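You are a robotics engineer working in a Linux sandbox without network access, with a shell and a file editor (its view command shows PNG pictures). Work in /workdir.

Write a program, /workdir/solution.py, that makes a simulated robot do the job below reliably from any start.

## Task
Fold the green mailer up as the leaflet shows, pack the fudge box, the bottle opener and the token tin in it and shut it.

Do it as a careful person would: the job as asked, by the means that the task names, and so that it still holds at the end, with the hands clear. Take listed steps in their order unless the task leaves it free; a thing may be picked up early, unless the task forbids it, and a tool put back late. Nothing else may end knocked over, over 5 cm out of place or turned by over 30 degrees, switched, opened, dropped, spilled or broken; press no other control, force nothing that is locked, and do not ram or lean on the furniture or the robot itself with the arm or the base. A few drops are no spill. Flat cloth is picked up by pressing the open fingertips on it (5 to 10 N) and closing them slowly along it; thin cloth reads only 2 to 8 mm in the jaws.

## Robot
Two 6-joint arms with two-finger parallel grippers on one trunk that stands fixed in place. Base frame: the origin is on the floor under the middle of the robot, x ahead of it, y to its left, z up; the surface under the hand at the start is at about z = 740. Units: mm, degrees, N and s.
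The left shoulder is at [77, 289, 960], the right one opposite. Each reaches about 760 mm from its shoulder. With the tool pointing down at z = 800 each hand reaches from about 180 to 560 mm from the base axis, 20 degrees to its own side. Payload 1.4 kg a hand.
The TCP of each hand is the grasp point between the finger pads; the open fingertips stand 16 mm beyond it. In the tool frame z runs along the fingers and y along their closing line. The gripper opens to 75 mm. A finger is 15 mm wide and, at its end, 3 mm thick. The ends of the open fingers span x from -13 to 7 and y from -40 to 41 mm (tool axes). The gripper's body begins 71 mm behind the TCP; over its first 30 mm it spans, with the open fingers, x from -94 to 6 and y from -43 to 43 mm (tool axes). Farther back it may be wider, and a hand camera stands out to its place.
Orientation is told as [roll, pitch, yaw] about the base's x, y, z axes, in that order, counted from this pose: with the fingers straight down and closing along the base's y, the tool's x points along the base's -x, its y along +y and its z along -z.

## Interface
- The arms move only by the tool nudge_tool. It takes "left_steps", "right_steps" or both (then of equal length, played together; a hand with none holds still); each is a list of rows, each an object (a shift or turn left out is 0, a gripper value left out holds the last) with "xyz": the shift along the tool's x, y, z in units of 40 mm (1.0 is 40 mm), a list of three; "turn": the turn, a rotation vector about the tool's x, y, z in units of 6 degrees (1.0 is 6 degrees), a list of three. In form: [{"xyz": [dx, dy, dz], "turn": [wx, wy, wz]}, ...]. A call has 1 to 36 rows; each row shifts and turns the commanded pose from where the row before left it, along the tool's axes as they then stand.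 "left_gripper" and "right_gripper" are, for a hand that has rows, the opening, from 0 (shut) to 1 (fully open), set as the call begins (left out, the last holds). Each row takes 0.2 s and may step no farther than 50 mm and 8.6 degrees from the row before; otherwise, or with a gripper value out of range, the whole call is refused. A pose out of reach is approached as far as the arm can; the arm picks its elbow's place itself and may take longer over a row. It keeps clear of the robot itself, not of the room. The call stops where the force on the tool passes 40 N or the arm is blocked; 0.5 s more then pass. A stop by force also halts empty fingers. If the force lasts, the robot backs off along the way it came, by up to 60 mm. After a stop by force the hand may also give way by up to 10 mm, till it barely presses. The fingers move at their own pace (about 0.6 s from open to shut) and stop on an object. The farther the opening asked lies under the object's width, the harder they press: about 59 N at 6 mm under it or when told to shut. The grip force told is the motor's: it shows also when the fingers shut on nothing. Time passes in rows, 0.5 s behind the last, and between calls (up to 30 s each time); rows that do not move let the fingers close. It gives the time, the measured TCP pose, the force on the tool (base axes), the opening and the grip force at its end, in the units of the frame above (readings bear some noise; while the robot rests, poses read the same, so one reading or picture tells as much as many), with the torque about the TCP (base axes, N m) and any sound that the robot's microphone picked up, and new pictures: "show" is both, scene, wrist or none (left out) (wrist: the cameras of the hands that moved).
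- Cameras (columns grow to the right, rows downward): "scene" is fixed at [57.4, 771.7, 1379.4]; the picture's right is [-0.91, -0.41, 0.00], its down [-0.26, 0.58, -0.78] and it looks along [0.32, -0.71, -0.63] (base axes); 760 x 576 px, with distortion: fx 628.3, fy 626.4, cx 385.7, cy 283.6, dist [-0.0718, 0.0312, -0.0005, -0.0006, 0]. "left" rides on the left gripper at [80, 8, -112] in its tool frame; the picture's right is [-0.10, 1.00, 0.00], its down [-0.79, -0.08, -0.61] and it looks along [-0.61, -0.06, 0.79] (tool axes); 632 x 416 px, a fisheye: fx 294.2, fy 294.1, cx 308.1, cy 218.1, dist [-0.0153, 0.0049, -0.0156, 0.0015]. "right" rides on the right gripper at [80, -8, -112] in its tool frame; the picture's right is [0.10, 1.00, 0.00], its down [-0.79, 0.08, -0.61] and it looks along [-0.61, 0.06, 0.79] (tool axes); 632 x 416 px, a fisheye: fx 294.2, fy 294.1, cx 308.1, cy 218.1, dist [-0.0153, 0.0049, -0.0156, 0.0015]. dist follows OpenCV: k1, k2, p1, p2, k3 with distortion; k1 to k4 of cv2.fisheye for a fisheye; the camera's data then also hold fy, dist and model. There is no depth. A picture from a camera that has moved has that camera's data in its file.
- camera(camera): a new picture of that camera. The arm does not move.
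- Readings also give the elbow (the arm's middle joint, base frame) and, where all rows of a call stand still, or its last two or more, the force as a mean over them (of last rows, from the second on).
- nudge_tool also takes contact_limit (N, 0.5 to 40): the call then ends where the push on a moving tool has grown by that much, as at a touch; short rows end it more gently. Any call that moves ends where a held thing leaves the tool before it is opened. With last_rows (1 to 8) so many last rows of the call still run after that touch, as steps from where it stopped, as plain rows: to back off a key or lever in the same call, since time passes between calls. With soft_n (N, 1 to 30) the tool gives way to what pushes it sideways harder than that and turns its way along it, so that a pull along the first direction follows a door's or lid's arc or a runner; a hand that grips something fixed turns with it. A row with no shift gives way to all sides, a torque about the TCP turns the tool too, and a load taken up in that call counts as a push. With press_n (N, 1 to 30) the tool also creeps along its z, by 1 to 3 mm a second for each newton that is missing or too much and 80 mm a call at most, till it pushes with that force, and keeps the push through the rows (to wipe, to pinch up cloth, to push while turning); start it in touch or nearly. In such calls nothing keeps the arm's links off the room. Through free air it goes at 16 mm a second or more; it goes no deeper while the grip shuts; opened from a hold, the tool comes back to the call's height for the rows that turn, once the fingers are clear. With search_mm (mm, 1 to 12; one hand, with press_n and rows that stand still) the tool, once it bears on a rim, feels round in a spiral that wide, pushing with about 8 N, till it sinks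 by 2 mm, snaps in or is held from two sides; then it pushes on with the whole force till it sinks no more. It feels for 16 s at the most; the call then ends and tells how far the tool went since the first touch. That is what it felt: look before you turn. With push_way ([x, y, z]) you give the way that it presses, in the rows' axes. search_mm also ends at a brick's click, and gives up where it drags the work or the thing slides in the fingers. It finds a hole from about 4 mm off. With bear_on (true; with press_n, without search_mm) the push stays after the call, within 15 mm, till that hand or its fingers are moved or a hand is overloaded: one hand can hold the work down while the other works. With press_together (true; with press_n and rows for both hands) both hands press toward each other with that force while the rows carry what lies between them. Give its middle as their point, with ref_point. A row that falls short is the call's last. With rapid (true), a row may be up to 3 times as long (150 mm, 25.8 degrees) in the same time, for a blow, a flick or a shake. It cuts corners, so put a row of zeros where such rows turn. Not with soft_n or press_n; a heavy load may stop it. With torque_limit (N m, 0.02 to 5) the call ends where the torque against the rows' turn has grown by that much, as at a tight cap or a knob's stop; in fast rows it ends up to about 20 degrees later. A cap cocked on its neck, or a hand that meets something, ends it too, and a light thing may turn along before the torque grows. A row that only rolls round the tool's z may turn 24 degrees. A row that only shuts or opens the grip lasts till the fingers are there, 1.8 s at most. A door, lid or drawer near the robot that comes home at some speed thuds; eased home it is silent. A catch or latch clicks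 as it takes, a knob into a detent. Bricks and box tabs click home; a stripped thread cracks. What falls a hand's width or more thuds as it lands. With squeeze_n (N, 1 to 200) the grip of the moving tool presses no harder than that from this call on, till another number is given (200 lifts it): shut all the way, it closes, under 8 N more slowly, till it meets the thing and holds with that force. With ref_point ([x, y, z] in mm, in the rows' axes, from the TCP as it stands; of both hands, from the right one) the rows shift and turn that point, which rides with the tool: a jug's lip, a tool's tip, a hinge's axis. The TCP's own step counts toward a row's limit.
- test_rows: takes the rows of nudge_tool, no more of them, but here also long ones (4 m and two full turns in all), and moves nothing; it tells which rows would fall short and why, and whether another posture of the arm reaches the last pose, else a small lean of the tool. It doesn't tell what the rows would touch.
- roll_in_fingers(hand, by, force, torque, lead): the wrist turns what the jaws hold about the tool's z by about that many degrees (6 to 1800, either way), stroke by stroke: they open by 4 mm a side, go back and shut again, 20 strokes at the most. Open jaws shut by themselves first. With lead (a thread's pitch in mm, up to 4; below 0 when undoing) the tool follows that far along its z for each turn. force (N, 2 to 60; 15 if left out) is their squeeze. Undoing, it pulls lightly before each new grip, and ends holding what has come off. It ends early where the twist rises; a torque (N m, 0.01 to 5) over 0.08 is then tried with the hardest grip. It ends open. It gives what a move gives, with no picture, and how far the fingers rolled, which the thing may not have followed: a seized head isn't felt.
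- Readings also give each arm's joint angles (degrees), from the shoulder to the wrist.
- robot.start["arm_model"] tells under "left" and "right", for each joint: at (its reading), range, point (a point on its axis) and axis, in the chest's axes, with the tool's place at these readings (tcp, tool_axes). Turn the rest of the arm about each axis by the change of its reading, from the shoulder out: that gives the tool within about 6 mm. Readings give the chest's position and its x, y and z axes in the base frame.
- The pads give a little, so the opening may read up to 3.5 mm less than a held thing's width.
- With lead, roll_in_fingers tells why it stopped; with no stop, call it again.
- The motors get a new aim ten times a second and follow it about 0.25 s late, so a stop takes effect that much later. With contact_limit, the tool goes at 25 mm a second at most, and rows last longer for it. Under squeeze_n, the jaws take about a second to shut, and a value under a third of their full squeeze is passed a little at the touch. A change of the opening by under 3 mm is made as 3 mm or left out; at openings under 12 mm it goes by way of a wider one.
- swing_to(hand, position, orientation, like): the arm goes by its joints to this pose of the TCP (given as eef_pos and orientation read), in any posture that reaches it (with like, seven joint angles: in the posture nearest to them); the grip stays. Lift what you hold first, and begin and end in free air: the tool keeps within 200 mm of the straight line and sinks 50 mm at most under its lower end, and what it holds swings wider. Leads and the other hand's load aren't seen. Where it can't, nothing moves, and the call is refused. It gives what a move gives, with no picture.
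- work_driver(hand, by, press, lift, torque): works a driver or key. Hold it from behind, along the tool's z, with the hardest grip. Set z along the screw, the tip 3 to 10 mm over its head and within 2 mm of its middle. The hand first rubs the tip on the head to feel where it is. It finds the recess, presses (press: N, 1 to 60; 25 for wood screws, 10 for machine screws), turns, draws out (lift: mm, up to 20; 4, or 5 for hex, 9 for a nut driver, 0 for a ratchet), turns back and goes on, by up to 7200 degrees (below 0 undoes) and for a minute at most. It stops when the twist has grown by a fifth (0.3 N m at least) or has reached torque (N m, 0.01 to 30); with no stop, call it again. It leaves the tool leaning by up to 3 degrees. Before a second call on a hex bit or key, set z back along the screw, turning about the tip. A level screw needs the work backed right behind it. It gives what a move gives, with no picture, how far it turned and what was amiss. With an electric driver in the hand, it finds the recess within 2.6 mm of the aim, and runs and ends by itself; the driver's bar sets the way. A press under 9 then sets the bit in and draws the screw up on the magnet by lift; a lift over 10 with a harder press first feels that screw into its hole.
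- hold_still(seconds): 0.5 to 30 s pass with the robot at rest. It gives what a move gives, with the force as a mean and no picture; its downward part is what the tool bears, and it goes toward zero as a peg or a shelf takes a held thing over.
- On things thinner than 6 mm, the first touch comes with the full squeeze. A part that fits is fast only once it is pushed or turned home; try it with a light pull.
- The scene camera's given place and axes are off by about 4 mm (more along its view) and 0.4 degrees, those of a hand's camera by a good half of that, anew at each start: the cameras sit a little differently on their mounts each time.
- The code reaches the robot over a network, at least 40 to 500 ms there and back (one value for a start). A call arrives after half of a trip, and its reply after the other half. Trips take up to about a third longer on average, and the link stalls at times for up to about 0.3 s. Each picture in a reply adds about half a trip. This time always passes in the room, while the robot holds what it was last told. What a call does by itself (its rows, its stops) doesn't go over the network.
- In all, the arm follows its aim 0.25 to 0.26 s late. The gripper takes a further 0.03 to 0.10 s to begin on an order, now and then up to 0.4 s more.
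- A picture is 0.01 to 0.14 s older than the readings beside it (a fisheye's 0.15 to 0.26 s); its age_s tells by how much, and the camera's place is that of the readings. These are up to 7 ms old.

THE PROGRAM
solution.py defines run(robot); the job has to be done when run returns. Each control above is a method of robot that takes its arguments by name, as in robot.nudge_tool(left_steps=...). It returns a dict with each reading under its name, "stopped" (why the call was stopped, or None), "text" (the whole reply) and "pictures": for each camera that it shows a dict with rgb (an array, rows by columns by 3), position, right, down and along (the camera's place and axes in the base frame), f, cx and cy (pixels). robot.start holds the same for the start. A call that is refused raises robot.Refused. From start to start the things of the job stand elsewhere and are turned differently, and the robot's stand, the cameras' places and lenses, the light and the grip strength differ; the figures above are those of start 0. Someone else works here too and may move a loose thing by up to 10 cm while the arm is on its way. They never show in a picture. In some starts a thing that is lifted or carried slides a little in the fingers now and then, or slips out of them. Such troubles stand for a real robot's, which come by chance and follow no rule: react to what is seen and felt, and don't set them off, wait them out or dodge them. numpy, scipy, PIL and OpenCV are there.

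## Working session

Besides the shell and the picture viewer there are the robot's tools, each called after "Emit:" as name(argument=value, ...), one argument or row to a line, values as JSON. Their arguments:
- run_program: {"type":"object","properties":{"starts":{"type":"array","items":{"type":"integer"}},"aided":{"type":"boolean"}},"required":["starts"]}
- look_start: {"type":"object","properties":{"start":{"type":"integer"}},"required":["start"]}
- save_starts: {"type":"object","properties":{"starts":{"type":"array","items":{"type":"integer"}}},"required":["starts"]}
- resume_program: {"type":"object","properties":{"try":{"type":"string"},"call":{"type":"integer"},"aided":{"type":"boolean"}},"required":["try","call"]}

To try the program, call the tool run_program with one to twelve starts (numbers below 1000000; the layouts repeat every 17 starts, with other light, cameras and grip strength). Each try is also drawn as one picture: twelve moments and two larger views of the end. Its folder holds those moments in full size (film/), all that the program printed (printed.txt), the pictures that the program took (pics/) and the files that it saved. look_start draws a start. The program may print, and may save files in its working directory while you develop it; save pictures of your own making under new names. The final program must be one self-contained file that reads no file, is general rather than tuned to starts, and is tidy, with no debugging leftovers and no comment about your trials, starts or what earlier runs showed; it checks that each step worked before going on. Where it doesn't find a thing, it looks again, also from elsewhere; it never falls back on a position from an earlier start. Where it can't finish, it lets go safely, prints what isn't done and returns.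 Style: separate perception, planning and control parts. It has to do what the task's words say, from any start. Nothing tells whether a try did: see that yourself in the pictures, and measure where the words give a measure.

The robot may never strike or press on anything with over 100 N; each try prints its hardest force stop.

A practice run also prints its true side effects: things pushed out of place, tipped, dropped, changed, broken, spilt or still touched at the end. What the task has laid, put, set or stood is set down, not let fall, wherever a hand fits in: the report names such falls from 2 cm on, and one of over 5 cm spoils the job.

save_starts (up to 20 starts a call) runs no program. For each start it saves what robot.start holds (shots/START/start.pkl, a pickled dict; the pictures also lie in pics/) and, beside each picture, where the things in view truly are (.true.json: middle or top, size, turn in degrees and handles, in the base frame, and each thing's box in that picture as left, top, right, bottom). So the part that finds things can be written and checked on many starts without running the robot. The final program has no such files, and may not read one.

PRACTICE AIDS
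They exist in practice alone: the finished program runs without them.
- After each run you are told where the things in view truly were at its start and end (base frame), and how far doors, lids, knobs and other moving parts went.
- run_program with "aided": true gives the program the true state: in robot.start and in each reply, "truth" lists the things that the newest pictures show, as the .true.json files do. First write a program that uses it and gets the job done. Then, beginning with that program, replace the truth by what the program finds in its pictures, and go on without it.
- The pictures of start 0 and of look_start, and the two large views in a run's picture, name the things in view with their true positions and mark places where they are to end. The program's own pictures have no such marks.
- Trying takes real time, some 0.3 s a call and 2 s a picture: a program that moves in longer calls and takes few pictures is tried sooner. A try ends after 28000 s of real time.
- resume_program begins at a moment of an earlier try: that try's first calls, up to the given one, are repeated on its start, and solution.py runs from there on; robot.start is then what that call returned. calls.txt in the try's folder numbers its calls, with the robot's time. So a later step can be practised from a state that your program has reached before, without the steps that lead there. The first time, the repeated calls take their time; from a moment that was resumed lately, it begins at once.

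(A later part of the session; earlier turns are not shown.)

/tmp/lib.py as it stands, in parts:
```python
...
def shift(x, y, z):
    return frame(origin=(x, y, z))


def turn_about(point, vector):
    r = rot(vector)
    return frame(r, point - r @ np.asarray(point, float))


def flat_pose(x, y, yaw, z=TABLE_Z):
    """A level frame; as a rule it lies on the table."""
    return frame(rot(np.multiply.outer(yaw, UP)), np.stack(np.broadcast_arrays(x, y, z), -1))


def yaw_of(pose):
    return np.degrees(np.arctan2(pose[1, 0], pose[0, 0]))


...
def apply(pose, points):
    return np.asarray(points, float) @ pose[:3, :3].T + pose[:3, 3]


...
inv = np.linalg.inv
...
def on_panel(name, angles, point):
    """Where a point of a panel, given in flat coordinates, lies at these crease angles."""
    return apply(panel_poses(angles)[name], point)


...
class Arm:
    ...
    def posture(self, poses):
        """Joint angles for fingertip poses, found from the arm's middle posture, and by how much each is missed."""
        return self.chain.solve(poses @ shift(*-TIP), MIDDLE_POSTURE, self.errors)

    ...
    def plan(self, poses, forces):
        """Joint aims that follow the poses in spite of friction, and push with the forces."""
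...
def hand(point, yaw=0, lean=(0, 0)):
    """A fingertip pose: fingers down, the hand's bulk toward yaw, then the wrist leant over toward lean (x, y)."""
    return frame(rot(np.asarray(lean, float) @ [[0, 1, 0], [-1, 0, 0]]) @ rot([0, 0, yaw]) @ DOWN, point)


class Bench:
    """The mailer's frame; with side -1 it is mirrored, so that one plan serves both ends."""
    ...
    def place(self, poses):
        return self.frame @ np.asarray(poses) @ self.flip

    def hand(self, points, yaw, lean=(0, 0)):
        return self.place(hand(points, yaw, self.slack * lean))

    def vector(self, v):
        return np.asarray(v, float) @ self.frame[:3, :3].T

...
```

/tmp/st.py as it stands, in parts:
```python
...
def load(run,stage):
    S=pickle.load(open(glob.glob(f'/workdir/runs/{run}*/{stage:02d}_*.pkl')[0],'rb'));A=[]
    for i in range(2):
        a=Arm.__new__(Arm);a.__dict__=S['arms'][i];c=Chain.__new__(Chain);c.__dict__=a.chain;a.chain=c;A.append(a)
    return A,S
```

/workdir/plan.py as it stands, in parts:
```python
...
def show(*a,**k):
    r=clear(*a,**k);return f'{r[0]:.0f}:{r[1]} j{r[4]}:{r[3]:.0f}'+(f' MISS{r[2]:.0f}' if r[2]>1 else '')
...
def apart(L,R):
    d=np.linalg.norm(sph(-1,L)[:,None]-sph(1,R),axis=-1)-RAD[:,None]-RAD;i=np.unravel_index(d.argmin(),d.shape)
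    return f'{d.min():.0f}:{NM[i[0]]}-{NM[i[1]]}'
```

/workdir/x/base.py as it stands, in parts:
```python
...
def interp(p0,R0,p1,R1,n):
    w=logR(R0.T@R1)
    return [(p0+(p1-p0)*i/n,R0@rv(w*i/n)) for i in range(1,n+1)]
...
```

```bash
cd /workdir && cat plan.py && cat dry.py && cat dryall && grep -n "def pin_base" -A12 src_050/g_job.py; cat /tmp/st.py
```

```text
"""interactive clearance helper"""
import sys,pickle;sys.path.insert(0,'/workdir');sys.path.insert(0,'/tmp')
from lib import *
from hull import hull,ball
np.set_printoptions(precision=0,suppress=True,linewidth=160)
ST=pickle.load(open('/workdir/shots/16/start.pkl','rb'));ARM={1:Arm('right',ST),-1:Arm('left',ST)}
def polydist(o,p):
    a=o[None];b=np.roll(o,-1,0)[None];p=p[:,None];t=np.clip(((p-a)*(b-a)).sum(-1)/((b-a)**2).sum(-1),0,1)
    d=np.linalg.norm(p-a-t[...,None]*(b-a),axis=-1).min(1)
    c=((a[...,1]>p[...,1])!=(b[...,1]>p[...,1]))&(p[...,0]<(b[...,0]-a[...,0])*(p[...,1]-a[...,1])/(b[...,1]-a[...,1]+1e-9)+a[...,0])
    return np.where(c.sum(1)%2,0,d)
def cloud(side,pose,w=0):
    a=ARM[side];q,m=a.joints_for(pose[None]);q=q[0];T=pose@shift(*-TIP)
    C={k:apply(T,v) for k,v in hull(w,-side).items()}
    P,pts,ax=a.chain.links(q);off=T[:3,3]-P[:3,3];j4,el=pts[3]+off,pts[2]+off;wr=apply(T,[-43,0,-166]);out=ax[4]*np.sign(ax[4]@(pts[4]+off-wr))
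    for n,c,r in(('j5m',wr+65*out,35),('j5n',j4+50*out,30),('j4',j4,35),('f1',j4+.2*(el-j4),32),('f2',j4+.45*(el-j4),32)): C[n]=ball(c,r,150)
    marg=np.minimum(q-a.chain.limits[:,0],a.chain.limits[:,1]-q)
    return C,m[0],marg
def clear(side,pose,box,angles,names=('lid','tuck',('wing',1),('wing',-1)),w=0,skip=('tip',)):
    C,m,marg=cloud(side,pose,w);PP=panel_poses(angles);best=(99,'')
    for k,c in C.items():
        if k in skip: continue
        for n in names:
            L=apply(inv(box@PP[n]),c);L=L[np.abs(L[:,2])<best[0]]
            if len(L):
                d=np.hypot(L[:,2]-1.3,polydist(np.array(PANELS[n][3]),L[:,:2])).min()
                if d<best[0]: best=(d,f'{k}-{n if isinstance(n,str) else n[0]}')
        if c[:,2].min()-740<best[0] and k!='finger': best=(c[:,2].min()-740,k+'-table')
        d=np.linalg.norm(np.maximum(0,np.maximum(c-[163,440,855],[-200,-440,815]-c)),axis=-1).min()-22
        if d<best[0]: best=(d,k+'-stand')
    return best[0],best[1],m,marg.min(),marg.argmin()+1
def show(*a,**k):
    r=clear(*a,**k);return f'{r[0]:.0f}:{r[1]} j{r[4]}:{r[3]:.0f}'+(f' MISS{r[2]:.0f}' if r[2]>1 else '')
p0=np.array([[-3,0,5,12],[-25,0,-35,25],[-43,25,-85,30],[-43,-25,-85,30],[-70,0,-85,28],[-43,0,-130,32],[85,8,-118,25],[30,0,-118,20],[-43,0,-166,35]],float)
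RAD=np.r_[p0[:,3],35,30,35,36,45,45];NM=['tip','fing','bodyA','bodyB','bodyC','motor','cam','boom','j5','j5m','j5n','j4','fore1','fore2','fore3']
def sph(side,pose):
    a=ARM[side];q=a.joints_for(pose[None])[0][0]
    P,pts,ax=a.chain.links(q);c=apply(P,p0[:,:3]*[1,-side,1])
    j4,el=pts[3],pts[2];w=c[8];out=ax[4]*np.sign(ax[4]@(pts[4]-w))
    return np.vstack([c,w+65*out,j4+50*out,j4,j4+.2*(el-j4),j4+.45*(el-j4),j4+.7*(el-j4)])
def apart(L,R):
    d=np.linalg.norm(sph(-1,L)[:,None]-sph(1,R),axis=-1)-RAD[:,None]-RAD;i=np.unravel_index(d.argmin(),d.shape)
    return f'{d.min():.0f}:{NM[i[0]]}-{NM[i[1]]}'
"""kinematic stand-in: checks syntax, reach and row limits of solution.py"""
import sys;sys.stderr=sys.stdout
import sys,os,pickle,runpy,numpy as np
D='/tmp/dry'+sys.argv[1];os.makedirs(D,exist_ok=True);os.chdir(D)
G=runpy.run_path('/workdir/solution.py');g=G['run'].__globals__
from scipy.spatial.transform import Rotation
p0=np.array([[-3,0,5,12],[-25,0,-35,25],[-43,25,-85,30],[-43,-25,-85,30],[-70,0,-85,28],[-43,0,-130,32],[85,8,-118,25],[30,0,-118,20],[-43,0,-166,35]],float)
RAD=np.r_[p0[:,3],35,30,35,36,45,45];NM=['tip','fing','bodyA','bodyB','bodyC','motor','cam','boom','j5','j5m','j5n','j4','fore1','fore2','fore3']
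def sph(a,q):
    P,pts,ax=a.chain.links(q);c=g['apply'](P,p0[:,:3]*[1,1 if a.name=='left' else -1,1])
    j4,el=pts[3],pts[2];w=c[8];out=ax[4]*np.sign(ax[4]@(pts[4]-w))
    return np.vstack([c,w+65*out,j4+50*out,j4,j4+.2*(el-j4),j4+.45*(el-j4),j4+.7*(el-j4)])
WARN=[]
sys.path.insert(0,'/workdir');from hull import hull,ball
def polydist(o,p):
    a=o[None];b=np.roll(o,-1,0)[None];p=p[:,None];t=np.clip(((p-a)*(b-a)).sum(-1)/((b-a)**2).sum(-1),0,1)
    d=np.linalg.norm(p-a-t[...,None]*(b-a),axis=-1).min(1)
    c=((a[...,1]>p[...,1])!=(b[...,1]>p[...,1]))&(p[...,0]<(b[...,0]-a[...,0])*(p[...,1]-a[...,1])/(b[...,1]-a[...,1]+1e-9)+a[...,0])
    return np.where(c.sum(1)%2,0,d)
import traceback
def where():
    F=[f for f in traceback.extract_stack() if 'solution' in f.filename][1:];c=lambda f:f.line.replace("self.","").replace("rig.","")
    F=[f for f in F if f.name not in("go_to","move","send","sweep","press","grip","travel","nudge_tool","settle","steer","drive","come_down","lift")]
    return F[-1].name+':'+c(F[-1])[:48]
class Robot:
    class Refused(Exception): pass
    def __init__(s,n):
        s.start=pickle.load(open(f'/workdir/shots/{n}/start.pkl','rb'));s.r=dict(s.start);s.n=0
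        s.a={h:g['Arm'](h,s.start) for h in('left','right')}
    def sync(s,rig):
        for a in rig.arms: s.a[a.name].aim=a.aim;s.a[a.name].q=a.q
    def nudge_tool(s,**k):
        s.n+=1;T={};Q={'left':[],'right':[]}
        for h,a in s.a.items():
            rows=k.get(h+'_steps',[]);assert len(rows)<=36;T[h]=[] if rows else [sph(a,a.q)]
            for row in rows:
                d=np.array(row.get('xyz',[0,0,0]))*40;w=np.array(row.get('turn',[0,0,0]))*6
                assert np.linalg.norm(d)<=50 and np.linalg.norm(w)<=8.6,(d,w)
                a.aim=a.aim@g['frame'](g['rot'](w),d);q=a.chain.solve(a.aim,a.q)[0];f=g['FRICTION_LAG'];a.q=np.clip(a.q,q-f,q+f);T[h].append(sph(a,a.q));Q[h].append(a.q)
            P=a.chain.read_pose(a.q);s.r[h+'_eef_pos']=P[:3,3];s.r[h+'_orientation']=Rotation.from_matrix(P[:3,:3]@g['DOWN']).as_euler('xyz',degrees=True)
            s.r[h+'_joint angles']=np.insert(a.q,2,0)
            if h+'_gripper' in k:
                s.r[h+'_gripper_width']=75*k[h+'_gripper'];f=sys._getframe()
                while f and f.f_code.co_name!='take_up': f=f.f_back
                if f and k[h+'_gripper']==0: s.r[h+'_gripper_width']=f.f_locals['item'].grip_width
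                if 'grip_card' in [x.name for x in traceback.extract_stack()]: s.r[h+'_gripper_width']=2.5
                if 'lock_tabs' in [x.name for x in traceback.extract_stack()] and k[h+'_gripper']==0: s.r[h+'_gripper_width']=9
                s.r['heard']='click'
        d=np.linalg.norm(np.array(T['left'])[:,:,None]-np.array(T['right'])[:,None],axis=-1)-RAD[:,None]-RAD
        if d.min()<22: i=np.unravel_index(d.argmin(),d.shape);WARN.append(f"{where()}: {d.min():.0f} {NM[i[1]]}-{NM[i[2]]}")
        for h in T:
            c=np.array(T[h])[...,:3];d=np.linalg.norm(np.maximum(0,np.maximum(c-[163,440,855],[-200,-440,815]-c)),axis=-1)-RAD
            if d.min()<22: WARN.append(f"{where()}: stand {d.min():.0f} {h} {NM[d.min(0).argmin()]}")
            J=g.get('JOB')
            if J and J.table and Q[h]:
                c=np.array(T[h])[...,:3];d=(LAY['table']['far']-c[...,0])*.87+(c[...,2]-740)*.5-RAD;d[np.abs(c[...,1]-50)>300]=99
                if d.min()<15: WARN.append(f"{where()}: leaflet {d.min():.0f} {h} {NM[d.min(0).argmin()]}")
            if J and J.angles['back']>5 and Q[h]:
                a=s.a[h];H=hull(s.r[h+'_gripper_width'],1 if h=='left' else -1);PP=g['panel_poses'](J.angles)
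                err=J.rig.left.errors if h=='left' else J.rig.right.errors
                qs=np.array(Q[h]);qs=np.vstack([qs,(qs[1:]+qs[:-1])/2]);TP=a.chain.true_pose(qs,err);best={}
                C={k:np.einsum('nij,pj->npi',TP[:,:3,:3],v)+TP[:,None,:3,3] for k,v in H.items()}
                off=TP[:,:3,3]-a.chain.read_pose(qs)[:,:3,3];S=np.array([sph(a,q) for q in qs])+off[:,None]
                for i in range(9,14): C[NM[i]]=S[:,i,None]+ball((0,0,0),RAD[i])
                for n in J.__dict__.get('avoid',('lid','tuck',('wing',1),('wing',-1))):
                    for kk,c in C.items():
                        if kk=='tip': continue
                        L=g['apply'](np.linalg.inv(J.box@PP[n]),c.reshape(-1,3));L=L[np.abs(L[:,2])<15]
                        if len(L):
                            d=np.hypot(L[:,2]-1.3,polydist(np.array(g['PANELS'][n][3]),L[:,:2])).min()
                            if d<10 and d<best.get(n,(99,))[0]: best[n]=(d,kk)
                if best: WARN.append(f"{where()}: {h} "+' '.join(f'{n}:{k}={d:.0f}' for n,(d,k) in best.items()))
                z=min((c[...,2].min()-740,k) for k,c in C.items() if k!='tip')
                if z[0]<4: WARN.append(f"{where()}: {h} table {z[1]}={z[0]:.0f}")
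        s.r['t']+=.7+.2*max(len(k.get(h+'_steps',[])) for h in s.a);return dict(s.r)
    def camera(s,camera):
        import cv2
        a=s.a[camera];pic=dict(s.start['pictures'][camera]);v=g['View'](pic);v.pose=a.chain.true_pose(a.q,g['ERROR_MEAN'])@a.mount;J=g['JOB'];ap=g['apply']
        im=np.empty(v.rgb.shape,np.uint8);im[:]=(120,103,90)
        def poly(P,o,z,c):
            p=g['outline_points'](o,8);cv2.fillPoly(im,[np.int32(v.project(ap(P,np.c_[p,np.full(len(p),z)]))[0]*8)],c,cv2.LINE_8,3)
        t=LAY['table'];poly(g['flat_pose'](0,0,0),[(t['near'],t['right']),(t['far'],t['right']),(t['far'],t['left']),(t['near'],t['left'])],0,(150,100,55))
        M=J.box if J.table else g['flat_pose'](*LAY['green mailer'])
        for k,P in g['panel_poses'](J.angles).items(): poly(M@P,g['PANELS'][k][3],2.6,(50,68,42))
        for it in J.items:
            P=g['flat_pose'](*LAY[it.name]) if it.pose is None else it.pose
            for part in it.parts:
                for z in np.linspace(part.bottom,part.top,5): poly(P,part.outlines[0],z,{3:(190,152,99),4:(100,52,26),5:(90,30,22),6:(120,103,90)}[part.colours[0]])
        pic['rgb']=im;s.r['t']+=.5;return dict(s.r,pictures={camera:pic})
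    def swing_to(s,hand,position,orientation):
        s.a[hand].aim=g['frame'](Rotation.from_euler('xyz',orientation,degrees=True).as_matrix()@g['DOWN'],position);return s.nudge_tool(**{hand+'_steps':[{}]})
    def hold_still(s,seconds): s.r['t']+=seconds;return dict(s.r)
    def test_rows(s,**k): return dict(s.r,text='ok')
r=Robot(int(sys.argv[1]) if len(sys.argv)>1 else 16)
LAY=pickle.load(open('/workdir/layouts.pkl','rb'))[int(sys.argv[1])]
g['DRY']=True;g['STIFFNESS']*=1000
g['run'](r);print('dry ok',r.n,'calls',round(r.r['t']),'s')
W={}
for w in dict.fromkeys(WARN): k,v=w.split(': ',1) if w.count(': ')==1 else w.rsplit(': ',1);W.setdefault(k,[]).append(v)
for k,v in W.items(): 'turn_square:move({arm: blend' in k or print(k,'=>',' | '.join(v)[:130])
#!/bin/bash
export OMP_NUM_THREADS=1
printf "%s\n" "$@" | xargs -P2 -I{} sh -c 'python3 dry.py {} > /tmp/d{}.txt 2>&1'
for n in "$@"; do echo "## $n $(grep -E '^(aside|TROUBLE)' /tmp/dry$n/log.txt | sed 's/aside //;s/\.0//g;s/True//;s/False/DRAG/;s/ box//;s/bottle //;s/token //' | tr '\n' ';' | cut -c1-260) turns $(( $(grep -c '^spot \[' /tmp/dry$n/log.txt) / 2 ))"; grep -v "^done" /tmp/d$n.txt | cut -c1-170 | awk -v f=/tmp/seen$$ 'BEGIN{while((getline l<f)>0)s[l]=1} {k=$0; gsub(/[-0-9]+/,"",k); if(!(k in s)||$0~/stand|leaflet|fail|: -?[0-9]+ [a-z0-9]+-/){print; print k>>f}}'; done
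209:    def pin_base(self, side):
210-        """The other arm pins the base at its far end, while the arm on this side works."""
211-        holder = self.arm_at(-side)
212-        stand = Bench(self.box, -side).hand([46, -20, 2], 86, (14, -21))
213-        self.rig.move({holder: shift(0, 0, 110) @ stand}, grips={holder: 0}, speed=200, rest=0)
214-        self.come_down({holder: stand}, 50)
215-        self.rig.press({holder: -PIN * UP})
216-        return holder, stand
217-
218-    def fold_ears(self, side):
219-        bench, worker = Bench(self.box, side), self.arm_at(side)
220-        self.rig.move({worker: bench.hand([200, -10, 110], 35, (30, -10))}, grips={worker: 0})
221-        holder, stand = self.pin_base(side)
import sys,pickle,glob;sys.path.insert(0,'/workdir');sys.path.insert(0,'/tmp')
from lib import *
np.set_printoptions(precision=1,suppress=True,linewidth=170)
def load(run,stage):
    S=pickle.load(open(glob.glob(f'/workdir/runs/{run}*/{stage:02d}_*.pkl')[0],'rb'));A=[]
    for i in range(2):
        a=Arm.__new__(Arm);a.__dict__=S['arms'][i];c=Chain.__new__(Chain);c.__dict__=a.chain;a.chain=c;A.append(a)
    return A,S
```

```bash
cd /workdir && cat src/d_mailer.py
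```

```text
# ======================================================================
# The mailer: panels as cut from the flat blank. x runs along the long walls, y toward the lid.
# ======================================================================

BOARD = 2.6
LEFT, RIGHT = -1, 1


def mirrored(half):
    return half + [(-x, y) for x, y in half[::-1]]


def blank_panels():
    """name: (parent, a point of the crease, the flat direction away from the crease, outline)."""
    notch = [(10, -121.8), (7, -114.8), (0.1, -111.8)]
    panels = {
        "base": (None, None, None, mirrored([(98.4, -59), (98.4, 59)])),
        "front": ("base", (0, -59), (0, -1), mirrored(notch[::-1] + [(95, -121.8), (95, -59)])),
        "back": ("base", (0, 59), (0, 1), mirrored([(95, 59), (95, 122)])),
        "lid": ("back", (0, 122), (0, 1), mirrored([(87, 122), (87, 236.7)])),
        "tuck": ("lid", (0, 236.7), (0, 1), mirrored([(82.5, 236.7), (82.2, 274.6), (77, 286.9), (65.1, 294.4)])),
    }
    ear = [(95, 62), (145, 62), (149.5, 66), (149.5, 104.1), (124.4, 118), (95, 119.9)]
    wing = [(87, 124.7), (99.9, 127.3), (112.5, 135.5), (126.3, 150.2), (140.8, 172.9), (140.8, 211.8), (87, 230.8)]
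    for s in (LEFT, RIGHT):
        for name, parent, crease, outline in (
                ("front ear", "front", 95, [(x, -y) for x, y in ear]),
                ("back ear", "back", 95, ear),
                ("outer", "base", 98.4, [(98.4, -60.5), (161.3, -60.5), (161.3, 60.5), (98.4, 60.5)]),
                ("top", ("outer", s), 161.3, [(161.3, -56.6), (168.1, -56.3), (168.1, 56.3), (161.3, 56.6)]),
                ("inner", ("top", s), 168.1, [(168.1, -56.3), (228.7, -53.4), (228.7, 53.4), (168.1, 56.3)]),
                ("wing", "lid", 87, wing)):
            panels[name, s] = (parent, (s * crease, 0), (s, 0), [(s * x, y) for x, y in outline])
    return panels


PANELS = blank_panels()


def panel_poses(angles):
    """Where each panel's flat coordinates lie in the base panel's frame, at these crease angles."""
    poses = {}
    for name, (parent, crease, away, _) in PANELS.items():
        if parent is None:
            poses[name] = np.eye(4)
        else:
            axis = np.array([away[1], -away[0], 0.0])
            poses[name] = poses[parent] @ turn_about(np.array([*crease, BOARD / 2]), np.multiply.outer(angles.get(name, 0), axis))
    return poses


def on_panel(name, angles, point):
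    """Where a point of a panel, given in flat coordinates, lies at these crease angles."""
    return apply(panel_poses(angles)[name], point)


def on_blank(points):
    """Which flat points lie on the card."""
    shapes = [np.array(p[3], np.float32) for p in PANELS.values()]
    return np.array([any(cv2.pointPolygonTest(s, (float(x), float(y)), False) >= 0 for s in shapes) for x, y in points])


def blank_rim(step=4.0):
    """Points along the flat blank's outer rim, with their outward normals."""
    points, normals = [], []
    for *_, outline in PANELS.values():
        corners = np.array(outline, float)
        sense = np.sign(cv2.contourArea(corners.astype(np.float32), True))
        for a, b in zip(corners, np.roll(corners, -1, 0)):
            length = np.linalg.norm(b - a)
            if length > 11:
                along = np.linspace(3, length - 3, max(2, int(length / step)))
                points += list(a + np.outer(along, (b - a) / length))
                normals += [sense * np.array([b[1] - a[1], a[0] - b[0]]) / length] * len(along)
    points, normals = np.array(points), np.array(normals)
    tab = (np.abs(points[:, 0]) > 225) & (np.abs(np.abs(points[:, 1]) - 31) < 13)
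    keep = ~on_blank(points + 5 * normals) & ~tab
    return (np.column_stack([points[keep], np.full(keep.sum(), BOARD)]),
            np.column_stack([normals[keep], np.zeros(keep.sum())]))


RIM, RIM_NORMALS = blank_rim()
```

```bash
cd /workdir && for s in 19 20 23 34; do echo "## $s"; grep -E "^==|leant|STOP|TROUBLE" runs/051_start$s/log.txt | cut -c1-110 | awk '{k=$0; gsub(/[0-9.]+/,"",k); if(k!=p)print; p=k}' | tr '\n' '|' | sed 's/the //g;s/leant on something up to//g' | cut -c1-1500; echo; done; cat hull.py
```

```text
## 19
== 00 clear space 97.9|== 01 turn blank 174.7|== 02 loosen front wall 283.6|== 03 loosen tuck 343.1|== 04 raise back wall 403.1|== 05 raise front wall 438.3|== 06 turn mailer 468.9|== 07 fold left ears 503.8|STOP stopped in row 3 (left hand): force on tool passed its limit at 40 N (readings are from after|TROUBLE stopped in row 3 (left hand): force on tool passed its limit at 40 N (readings are from af|STOP stopped in row 3 (left hand): force on tool passed its limit at 40 N (readings are from after|TROUBLE stopped in row 3 (left hand): force on tool passed its limit at 40 N (readings are from af|== 08 fold right ears 614.1|== 09 roll right side 670.5|== 10 roll left side 756.0|  TXT 780.3 right forearm leant on something, up to 6 N|TROUBLE side wall is not between fingers|  TXT 852.7 right forearm leant on something, up to 10 N|STOP stopped in row 4 (right hand): arm was blocked; commanded pose is now measured one []|TROUBLE stopped in row 4 (right hand): arm was blocked; commanded pose is now measured one|TROUBLE side wall is not between fingers|  TXT 971.6 left forearm leant on something, up to 7 N|TROUBLE side wall is not between fingers|

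## 20
== 00 clear space 104.1|== 01 turn blank 185.6|== 02 loosen front wall 277.8|== 03 loosen tuck 316.6|== 04 raise back wall 346.9|== 05 raise front wall 383.4|== 06 turn mailer 415.6|== 07 fold left ears 452.5|== 08 fold right ears 512.1|== 09 roll right side 572.5|== 10 roll left side 662.7|TROUBLE side wall is not between fingers|== 11 pack fudge box 869.4|== 12 pack bottle opener 914.0|== 13 pack token tin 958.0|== 14 crease lid 999.2|== 15 fold wings 1030.3|== 16 tuck lid in 1061.3|

## 23
== 00 clear space 101.4|== 01 turn blank 153.7|== 02 loosen front wall 223.1|== 03 loosen tuck 255.8|== 04 raise back wall 285.1|== 05 raise front wall 321.7|== 06 turn mailer 354.1|== 07 fold left ears 390.4|STOP stopped in row 3 (right hand): force on tool passed its limit at 40 N (readings are from afte|TROUBLE stopped in row 3 (right hand): force on tool passed its limit at 40 N (readings are from a|== 08 fold right ears 477.6|== 09 roll right side 536.9|== 10 roll left side 625.4|TROUBLE side wall is not between fingers|TROUBLE fingers missed card|

## 34
== 00 clear space 101.9|== 01 turn blank 156.2|== 02 loosen front wall 309.4|== 03 loosen tuck 402.0|== 04 raise back wall 428.7|== 05 raise front wall 465.6|== 06 turn mailer 498.0|== 07 fold left ears 534.4|== 08 fold right ears 593.2|STOP stopped in row 3 (right hand): force on tool passed its limit at 40 N (readings are from afte|TROUBLE stopped in row 3 (right hand): force on tool passed its limit at 40 N (readings are from a|== 09 roll right side 680.4|  TXT 747.7 right forearm leant on something, up to 6 N|== 10 roll left side 768.3|TROUBLE side wall is not between fingers|

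import numpy as np
def box(x,y,z,st=7):
    g=np.stack(np.meshgrid(*[np.linspace(a,b,max(2,int((b-a)/st)+1)) for a,b in(x,y,z)],indexing='ij'),-1)
    m=np.ones(g.shape[:3],bool);m[1:-1,1:-1,1:-1]=False;return g[m]
def ball(c,r,n=60):
    i=np.arange(n)+.5;p=np.arccos(1-2*i/n);t=np.pi*(1+5**.5)*i
    return np.array(c)+r*np.c_[np.cos(t)*np.sin(p),np.sin(t)*np.sin(p),np.cos(p)]
def hull(w,side=1):
    """points in the tool frame, names"""
    P={}
    f=[]
    for z in np.arange(16,-72,-5.):
        x0=np.interp(-z,[-16,10,35,55,71],[-13,-27,-52,-88,-90]);t=np.interp(-z,[-16,44,71],[3,22,22])
        for s in(-1,1):
            for x in np.linspace(x0,7,max(2,int((7-x0)/7))):
                f+=[[x,s*w/2,z],[x,s*min(w/2+t,max(43,w/2+3)),z]]
    f=np.array(f);P['tip']=f[f[:,2]>-15];P['finger']=f[f[:,2]<=-15]
    P['body']=box((-94,6),(-43,43),(-101,-71))
    P['motor']=np.array([[-43+33*np.cos(a),33*np.sin(a),z] for a in np.arange(0,6.28,.25) for z in np.arange(-101,-200,-8)])
    P['cam']=np.vstack([ball((88,8*side,-120),24),box((-10,80),(-6,6),(-135,-120))])
    return P
```

```bash
cd /workdir && cat > /tmp/p1.py <<'E'
from plan import *
box=flat_pose(411,3,-89)
A=lambda lid,tuck:{'back':89,'front':88,'lid':lid,'tuck':tuck,**{(e,s):84 for e in('front ear','back ear') for s in(-1,1)}}
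def strad(width,tilt,height,out=0,lean=-16,y=-20,yaw=90):
    toe=np.array([100.5+out,y,height]);return turn_about(toe,[0,tilt,0])@hand(toe-[width/2,0,0],yaw,(0,lean))
for lid,tuck in((-1,20),(-6,18),(2,25)):
  for lean,y in((-16,-20),(-22,-18),(-28,-14),(-32,-10)):
    print(lid,tuck,lean,y,[show(-1,Bench(box,-1).place(strad(w,t,h,0,lean,y)),box,A(lid,tuck),w=w) for w,t,h in((47,18,54),(47,5,44),(47,0,33),(28,-3,20),(11,-5,23))])
print('top pin',show(1,Bench(box,1).hand([95,-18,43],90,(8,-16)),box,A(-1,20)))
ears=[('front ear',-1),('back ear',-1)]
for x,y,yaw,lean in((52,-20,86,(18,-21)),(46,-20,86,(14,-21)),(40,-20,86,(14,-21)),(46,-20,86,(10,-21)),(40,-20,86,(18,-21))):
    P=Bench(box,-1).hand([x,y,2],yaw,lean);print(x,y,yaw,lean,show(-1,P,box,A(-1,20),names=ears),'|',show(-1,P,box,A(-1,20),names=['front','back']),'|',show(-1,P,box,A(-1,20)))
E
cp /tmp/p1.py p1_.py; python3 p1_.py; rm p1_.py
```

```text
-1 20 -16 -20 ['18:body-lid j3:59', '1:j5m-tuck j4:63', '0:j5m-tuck j4:61', '0:j5m-tuck j4:61', '1:j5m-tuck j4:60']
-1 20 -22 -18 ['24:body-tuck j3:53', '13:j5m-tuck j3:61', '9:j5m-tuck j3:64', '10:j5m-tuck j3:64', '9:j5m-tuck j3:64']
-1 20 -28 -14 ['31:body-tuck j3:47', '30:j5m-tuck j3:55', '26:j5m-tuck j3:58', '27:j5m-tuck j3:58', '26:j5m-tuck j3:58']
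-1 20 -32 -10 ['34:body-tuck j3:44', '37:finger-lid j3:52', '37:j5m-tuck j3:55', '36:finger-lid j3:55', '36:finger-lid j3:55']
-6 18 -16 -20 ['26:finger-wing j3:59', '8:j5m-tuck j4:63', '6:j5m-tuck j4:61', '8:j5m-tuck j4:61', '7:j5m-tuck j4:60']
-6 18 -22 -18 ['34:finger-wing j3:53', '28:j5m-tuck j3:61', '25:j5m-tuck j3:64', '26:j5m-tuck j3:64', '26:j5m-tuck j3:64']
-6 18 -28 -14 ['41:finger-wing j3:47', '41:finger-lid j3:55', '39:finger-lid j3:58', '37:finger-lid j3:58', '38:finger-lid j3:58']
-6 18 -32 -10 ['44:cam-stand j3:44', '44:cam-stand j3:52', '43:finger-lid j3:55', '41:finger-lid j3:55', '41:finger-lid j3:55']
2 25 -16 -20 ['6:body-tuck j3:59', '0:j5m-tuck j4:63', '1:j5m-tuck j4:61', '1:j5m-tuck j4:61', '0:j5m-tuck j4:60']
2 25 -22 -18 ['15:body-tuck j3:53', '3:j5m-tuck j3:61', '1:j5m-tuck j3:64', '1:j5m-tuck j3:64', '1:j5m-tuck j3:64']
2 25 -28 -14 ['22:body-tuck j3:47', '19:j5m-tuck j3:55', '15:j5m-tuck j3:58', '13:j5m-tuck j3:58', '12:j5m-tuck j3:58']
2 25 -32 -10 ['25:body-tuck j3:44', '28:j5m-tuck j3:52', '24:j5m-tuck j3:55', '23:j5m-tuck j3:55', '22:j5m-tuck j3:55']
top pin 1:j5m-tuck j3:64
52 -20 86 (18, -21) 1:finger-front ear j3:54 | 6:finger-front j3:54 | 13:j5m-tuck j3:54
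46 -20 86 (14, -21) 9:body-front ear j3:57 | 6:finger-front j3:57 | 13:j5m-tuck j3:57
40 -20 86 (14, -21) 7:body-front ear j3:58 | 6:finger-front j3:58 | 14:j5m-tuck j3:58
46 -20 86 (10, -21) 11:body-front ear j3:60 | 7:finger-front j3:60 | 13:j5m-tuck j3:60
40 -20 86 (18, -21) 5:body-front ear j3:55 | 6:finger-front j3:55 | 14:j5m-tuck j3:55
```

```bash
cd /workdir && grep -H "leant" runs/04[5-9]*/log.txt runs/050*/log.txt | sed 's/runs.//;s/.log.txt//;s/leant on something,//' | awk '{k=$1 $5 $6; if(k!=p)print; p=k}' | head -20; for s in 19 23 34; do echo "## $s"; ./sg 051_start$s 07 09 "M,front,back,L front ear,L back ear,R front ear,R back ear" | grep -B3 -A1 TROUBLE | cut -c1-190; done
```

```text
049_start60:  TXT 657.9 the left forearm  up to 6 N
050_start76:  TXT 682.9 the left forearm  up to 7 N
## 19
== 07 fold the left ears 503.8
514.2 pinned [51.1 -20.5 3.1] lag [0.9 0.5 0.9] w 0 F [2 27] Lfe=-33.4 M=[416 7 741 -90 0] back=87 front=85.3
TROUBLE  3 (left hand):  40 N 
530.9 SEEN [409.3 5] -90.1 front:87 back:86 Lfe:-34 Lbe:-39
   ERR [-0.2 1.1 -0.3] {}
541.3 pinned [48.4 -17.9 3.1] lag [3.6 -2.1 0.9] w 0 F [2 26] M=[418 7 741 -90 0]
TROUBLE  3 (left hand):  40 N 
557.9 SEEN [410.3 3.5] -89.9 front:86 back:87 Lfe:-34 Lbe:-36
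## 23
== 07 fold the left ears 390.4
401.2 pinned [49.6 -15.3 3.9] lag [2.4 -4.7 0.1] w 0 F [2 24] M=[417 7 741 -90 0] back=85.4 front=85.5
TROUBLE  3 (right hand):  40 N 
418.5 SEEN [410 3.7] -89.9 front:86 back:85 Lfe:-35 Lbe:-33
## 34
   ERR [0 -0.4 0.9] {}
== 08 fold the right ears 593.2
604.4 pinned [50.6 -18.1 3.8] lag [1.4 -1.9 0.2] w 0 F [26 2] Lfe=79.5 M=[424 2 741 -90 0] front=83.9
TROUBLE  3 (right hand):  40 N 
621.6 SEEN [409.1 6.8] -90.1 front:84 back:83 Rfe:-34 Rbe:-39
```

```bash
cd /workdir && ls runs/051_start19 | head -40; awk '$2>512 && $2<521' runs/051_start19/calls.txt | cut -c1-260; echo; awk '$2>400 && $2<408' runs/051_start23/calls.txt | cut -c1-260; echo; awk '$2>603 && $2<611' runs/051_start34/calls.txt | cut -c1-260; grep -A1 -B2 -m2 "^STOP" runs/051_start19/log.txt | cut -c1-400
```

```text
00_clear_the_space.pkl
01_turn_the_blank.pkl
02_loosen_the_front_wall.pkl
03_loosen_the_tuck.pkl
04_raise_the_back_wall.pkl
05_raise_the_front_wall.pkl
06_turn_the_mailer.pkl
07_fold_the_left_ears.pkl
08_fold_the_right_ears.pkl
09_roll_the_right_side.pkl
10_roll_the_left_side.pkl
calls.txt
film
film.png
log.txt
pics
printed.txt
solution.py
views.pkl
305 512.4 s nudge_tool
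306 514.2 s nudge_tool
307 516.3 s nudge_tool
308 517.8 s nudge_tool
309 518.6 s swing_to
310 519.5 s swing_to

223 401.2 s nudge_tool
224 403.5 s nudge_tool
225 405.1 s nudge_tool
226 406.0 s swing_to
227 406.9 s swing_to

354 604.4 s nudge_tool
355 606.7 s nudge_tool
356 608.2 s nudge_tool
357 609.1 s swing_to
358 610.0 s swing_to
== 07 fold the left ears 503.8
514.2 pinned [51.1, -20.5, 3.1] lag [0.9, 0.5, 0.9] w 0.0 F [2, 27] L front ear=-33.4 M=[416.0, 7.0, 741.0, -90.0, 0] R back ear=-40.8 R front ear=-33.4 back=87.0 front=85.3
STOP stopped in row 3 (left hand): the force on the tool passed its limit at 40 N (the readings are from after the stop); the commanded pose is now the measured one []
TROUBLE stopped in row 3 (left hand): the force on the tool passed its limit at 40 N (the readings are from after the stop); the commanded pose is now the measured one
--
   ERR [-0.2, 1.1, -0.3] {}
541.3 pinned [48.4, -17.9, 3.1] lag [3.6, -2.1, 0.9] w 0.0 F [2, 26] L front ear=-33.4 M=[418.0, 7.0, 741.0, -90.0, 0] R back ear=-40.8 R front ear=-33.4 back=87.0 front=85.3
STOP stopped in row 3 (left hand): the force on the tool passed its limit at 40 N (the readings are from after the stop); the commanded pose is now the measured one []
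TROUBLE stopped in row 3 (left hand): the force on the tool passed its limit at 40 N (the readings are from after the stop); the commanded pose is now the measured one
```

```bash
cd /workdir && grep -h -A1 " behind " runs/051*/log.txt runs/050*/log.txt | grep -v "^--" | sed -E 's/ w 0.0//; s/(F \[[0-9, ]+\]).*/\1/' | paste - - | awk '$4+0>0' | cut -c1-200; grep -n "FRICTION_LAG\|BACKLASH\|STIFFNESS" src/b_kin.py
```

```text
571.7 behind [116.3, 97.8, 7.9] lag [-5.7, 6.4, 6.9] F [9, 27]	573.0 steer [-0.2  0.3  0.3] [121.5, 79.6, 12.7] lag [-1.6, 2.7, 2.8] F [8, 27]
628.0 behind [121.5, 109.3, 8.7] lag [-10.8, -5.0, 6.1] F [28, 10]	629.2 steer [-1.6 -0.5  0.9] [133.3, 86.5, 8.0] lag [-13.4, -4.2, 7.5] F [29, 9]
467.2 behind [114.1, 101.3, 7.6] lag [-3.4, 2.9, 7.2] F [9, 27]	468.5 steer [-0.   0.2  0.6] [119.9, 80.6, 10.4] lag [-0.0, 1.8, 5.1] F [7, 27]
527.3 behind [117.3, 101.5, 7.2] lag [-6.6, 2.7, 7.7] F [28, 8]	528.7 steer [-0.2  0.3  0.8] [122.0, 80.2, 9.2] lag [-2.1, 2.1, 6.3] F [30, 8]
433.0 behind [115.1, 99.0, 8.2] lag [-4.4, 5.2, 6.6] F [9, 23]	434.3 steer [-0.1  0.3  0.4] [120.7, 80.1, 12.0] lag [-0.8, 2.2, 3.5] F [8, 24]
492.1 behind [119.4, 106.4, 7.4] lag [-8.7, -2.1, 7.5] F [27, 10]	493.4 steer [-1.1 -0.2  1. ] [128.9, 84.3, 7.0] lag [-8.9, -1.9, 8.5] F [27, 9]
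549.0 behind [119.5, 102.0, 7.9] lag [-8.8, 2.2, 6.9] F [9, 25]	550.4 steer [-0.3  0.   0.6] [122.2, 81.9, 10.8] lag [-2.3, 0.4, 4.7] F [8, 24]
636.2 behind [124.4, 107.2, 7.4] lag [-13.7, -3.0, 7.4] F [28, 10]	637.5 steer [-1.7 -0.4  1. ] [134.3, 85.8, 7.3] lag [-14.3, -3.4, 8.2] F [27, 8]
439.2 behind [117.2, 106.6, 10.7] lag [-6.6, -2.4, 4.1] F [11, 25]	440.6 steer [-0.4 -0.1  0.4] [123.3, 83.2, 12.0] lag [-3.4, -0.8, 3.5] F [8, 25]
496.3 behind [121.0, 107.3, 8.4] lag [-10.3, -3.0, 6.5] F [27, 10]	497.7 steer [-1.5 -0.9  0.7] [132.2, 89.9, 9.9] lag [-12.3, -7.5, 5.5] F [28, 7]
485.7 behind [117.2, 105.7, 11.4] lag [-6.5, -1.5, 3.4] F [7, 27]	487.0 steer [-0.2  0.3  0.4] [121.3, 79.5, 12.0] lag [-1.4, 2.8, 3.5] F [7, 25]
540.4 behind [113.8, 93.3, 6.5] lag [-3.1, 10.9, 8.3] F [8, 26]	541.8 steer [0.2 0.8 0.5] [117.9, 75.8, 11.5] lag [2.0, 6.6, 4.0] F [8, 28]
577.5 behind [122.6, 108.3, 12.4] lag [-11.9, -4.0, 2.5] F [27, 9]	578.8 steer [-1.5 -0.8  0.4] [132.7, 89.2, 12.4] lag [-12.7, -6.9, 3.1] F [28, 7]
499.5 behind [113.4, 96.7, 4.1] lag [-2.8, 7.6, 10.7] F [9, 26]	500.7 steer [-0.1  0.3  0.9] [121.0, 79.5, 8.1] lag [-1.0, 2.8, 7.4] F [8, 27]
549.0 behind [116.2, 103.2, 9.7] lag [-5.5, 1.0, 5.1] F [27, 8]	550.2 steer [-0.   0.1  0.3] [120.0, 81.1, 12.7] lag [-0.1, 1.2, 2.8] F [28, 8]
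429.6 behind [117.7, 102.3, 7.1] lag [-7.1, 2.0, 7.8] F [10, 25]	431.0 steer [-0.3  0.2  0.8] [122.4, 80.5, 9.0] lag [-2.4, 1.8, 6.5] F [9, 27]
514.6 behind [114.3, 99.4, 5.5] lag [-3.6, 4.9, 9.3] F [25, 9]	516.1 steer [-0.2  0.2  0.8] [121.4, 80.7, 8.6] lag [-1.5, 1.7, 6.9] F [25, 8]
8:STIFFNESS = np.radians([80, 80, 80, 40, 10, 10])           # N m per degree
9:FRICTION_LAG = np.array([0.3, 1.25, 0.9, 0.7, 0.7, 0.55])  # degrees
10:BACKLASH = 0.14
```

```bash
cd /workdir && cat > p1_.py <<'E'
from plan import *
import plan
from st import load
A_,S=load('051_start20',8);plan.ARM[-1],plan.ARM[1]=A_
box=S['job']['box'];print(box[:3,3],yaw_of(box),A_[1].chain.limits.T,S['table'])
ang=dict(S['job']['angles']);ang.update(lid=-4,tuck=11)
for side in(1,-1):
  bench=Bench(box,side);ear=('back ear',1)
  grips=np.array([[-58, 62, 41, 0], [0, 55, 42, -8], [22, 45, 39, -20], [45, 35, 32, -30], [90, 22, 21, -40], [147, 20, 20, -40]])
  def tip(angle, lever=33): return on_panel(ear, {'back': 88, ear: angle}, [95 + lever,  74, -6])
  def pose(angle, lever=33):
    yaw, *lean = [np.interp(angle, grips[:, 0], column) for column in grips.T[1:]]
    return bench.hand(tip(angle, lever), yaw, lean)
  start, around = pose(-60, 44), np.array([[75, -35, 45], [55, 18, 15], [12, 18, 0], [0, 3, 0]])
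  a=plan.ARM[side];ang['back ear',side]=-39
  for P in [shift(*bench.vector(v)) @ start for v in around]+[pose(x) for x in(-30,0,22,45)]:
    q,m=a.posture(P);a.goal_q=q
    print(side,np.round(apply(inv(bench.frame),P[:3,3])),q,round(m,1),show(side,P,box,ang),'|',show(side,P,box,ang,names=[('back ear',side)],skip=()), apart(*([Bench(box,-side).hand([52,-20,2],86,(18,-21)),P][::side])))
E
python3 p1_.py; rm p1_.py
```

```text
[407.9   0.5 740. ] -89.85723848239365 [[-148.  -88.    2.  -88.    2. -118.]
 [ 173.  118.  175.   88.  178.  118.]] {'near': np.float64(208.0), 'far': np.float64(684.0), 'right': np.float64(-608.0), 'left': np.float64(704.0)}
1 [186.  66.  60.] [-2.3 54.3 77.5 51.9 47.3 26.8] 0.0 60:finger-wing j4:36 | 54:tip-table j4:36 230:bodyB-tip
1 [166. 119.  30.] [ 0.3 70.2 53.  58.3 47.3 30.2] 0.0 42:body-table j4:30 | 24:tip-table j4:30 237:bodyB-tip
1 [123. 119.  15.] [ 5.1 70.8 55.3 51.  47.4 36.7] 0.0 27:body-table j4:37 | 9:tip-table j4:37 204:bodyB-cam
1 [111. 104.  15.] [ 6.7 66.6 64.1 45.1 47.5 38.7] 0.0 27:body-table j4:43 | 0:tip-back ear j4:43 189:bodyB-cam
1 [120.  82.  15.] [ 5.5 58.2 81.9 31.9 47.4 42.4] 0.0 18:body-wing j5:45 | 0:tip-back ear j5:45 187:bodyB-tip
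1 [128.  67.  16.] [ 4.4 52.6 94.5 20.8 47.1 46.4] 0.0 19:body-wing j5:45 | 9:tip-back ear j5:45 188:bodyB-tip
1 [128.  54.  16.] [  5.1  43.8 115.5  -5.2  52.2  61.2] 0.0 31:body-table j5:50 | 12:tip-table j5:50 177:bodyB-cam
1 [123.  41.  17.] [  8.9  38.1 130.6 -24.9  62.8  74.9] 0.0 37:body-table j6:43 | 13:tip-table j6:43 151:bodyB-cam
-1 [186.  66.  60.] [-2.7 55.  76.3 54.9 50.7 23.9] 0.0 60:finger-wing j4:33 | 54:tip-table j4:33 232:tip-bodyB
-1 [166. 119.  30.] [-0.2 71.2 50.9 61.8 50.6 27.2] 0.0 42:body-table j4:26 | 24:tip-table j4:26 241:tip-fing
-1 [123. 119.  15.] [ 4.7 71.8 53.3 54.5 50.7 33.7] 0.0 27:body-table j4:34 | 9:tip-table j4:34 201:cam-bodyB
-1 [111. 104.  15.] [ 6.2 67.4 62.4 48.4 50.8 35.7] 0.0 27:body-table j4:40 | 0:tip-back ear j4:40 186:cam-bodyB
-1 [120.  82.  15.] [ 5.1 58.8 80.7 35.  50.8 39.4] 0.0 17:body-wing j5:49 | 0:tip-back ear j5:49 186:tip-tip
-1 [128.  67.  16.] [ 3.9 53.1 93.5 23.8 50.6 43.5] 0.0 19:body-wing j5:49 | 9:tip-back ear j5:49 186:tip-tip
-1 [128.  54.  16.] [  4.7  44.3 114.5  -2.1  55.7  58.3] 0.0 31:body-table j5:54 | 12:tip-table j5:54 170:cam-bodyB
-1 [123.  41.  17.] [  8.6  38.5 129.6 -21.6  66.4  71.9] 0.0 37:body-table j3:45 | 13:tip-table j3:45 143:cam-bodyB
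```

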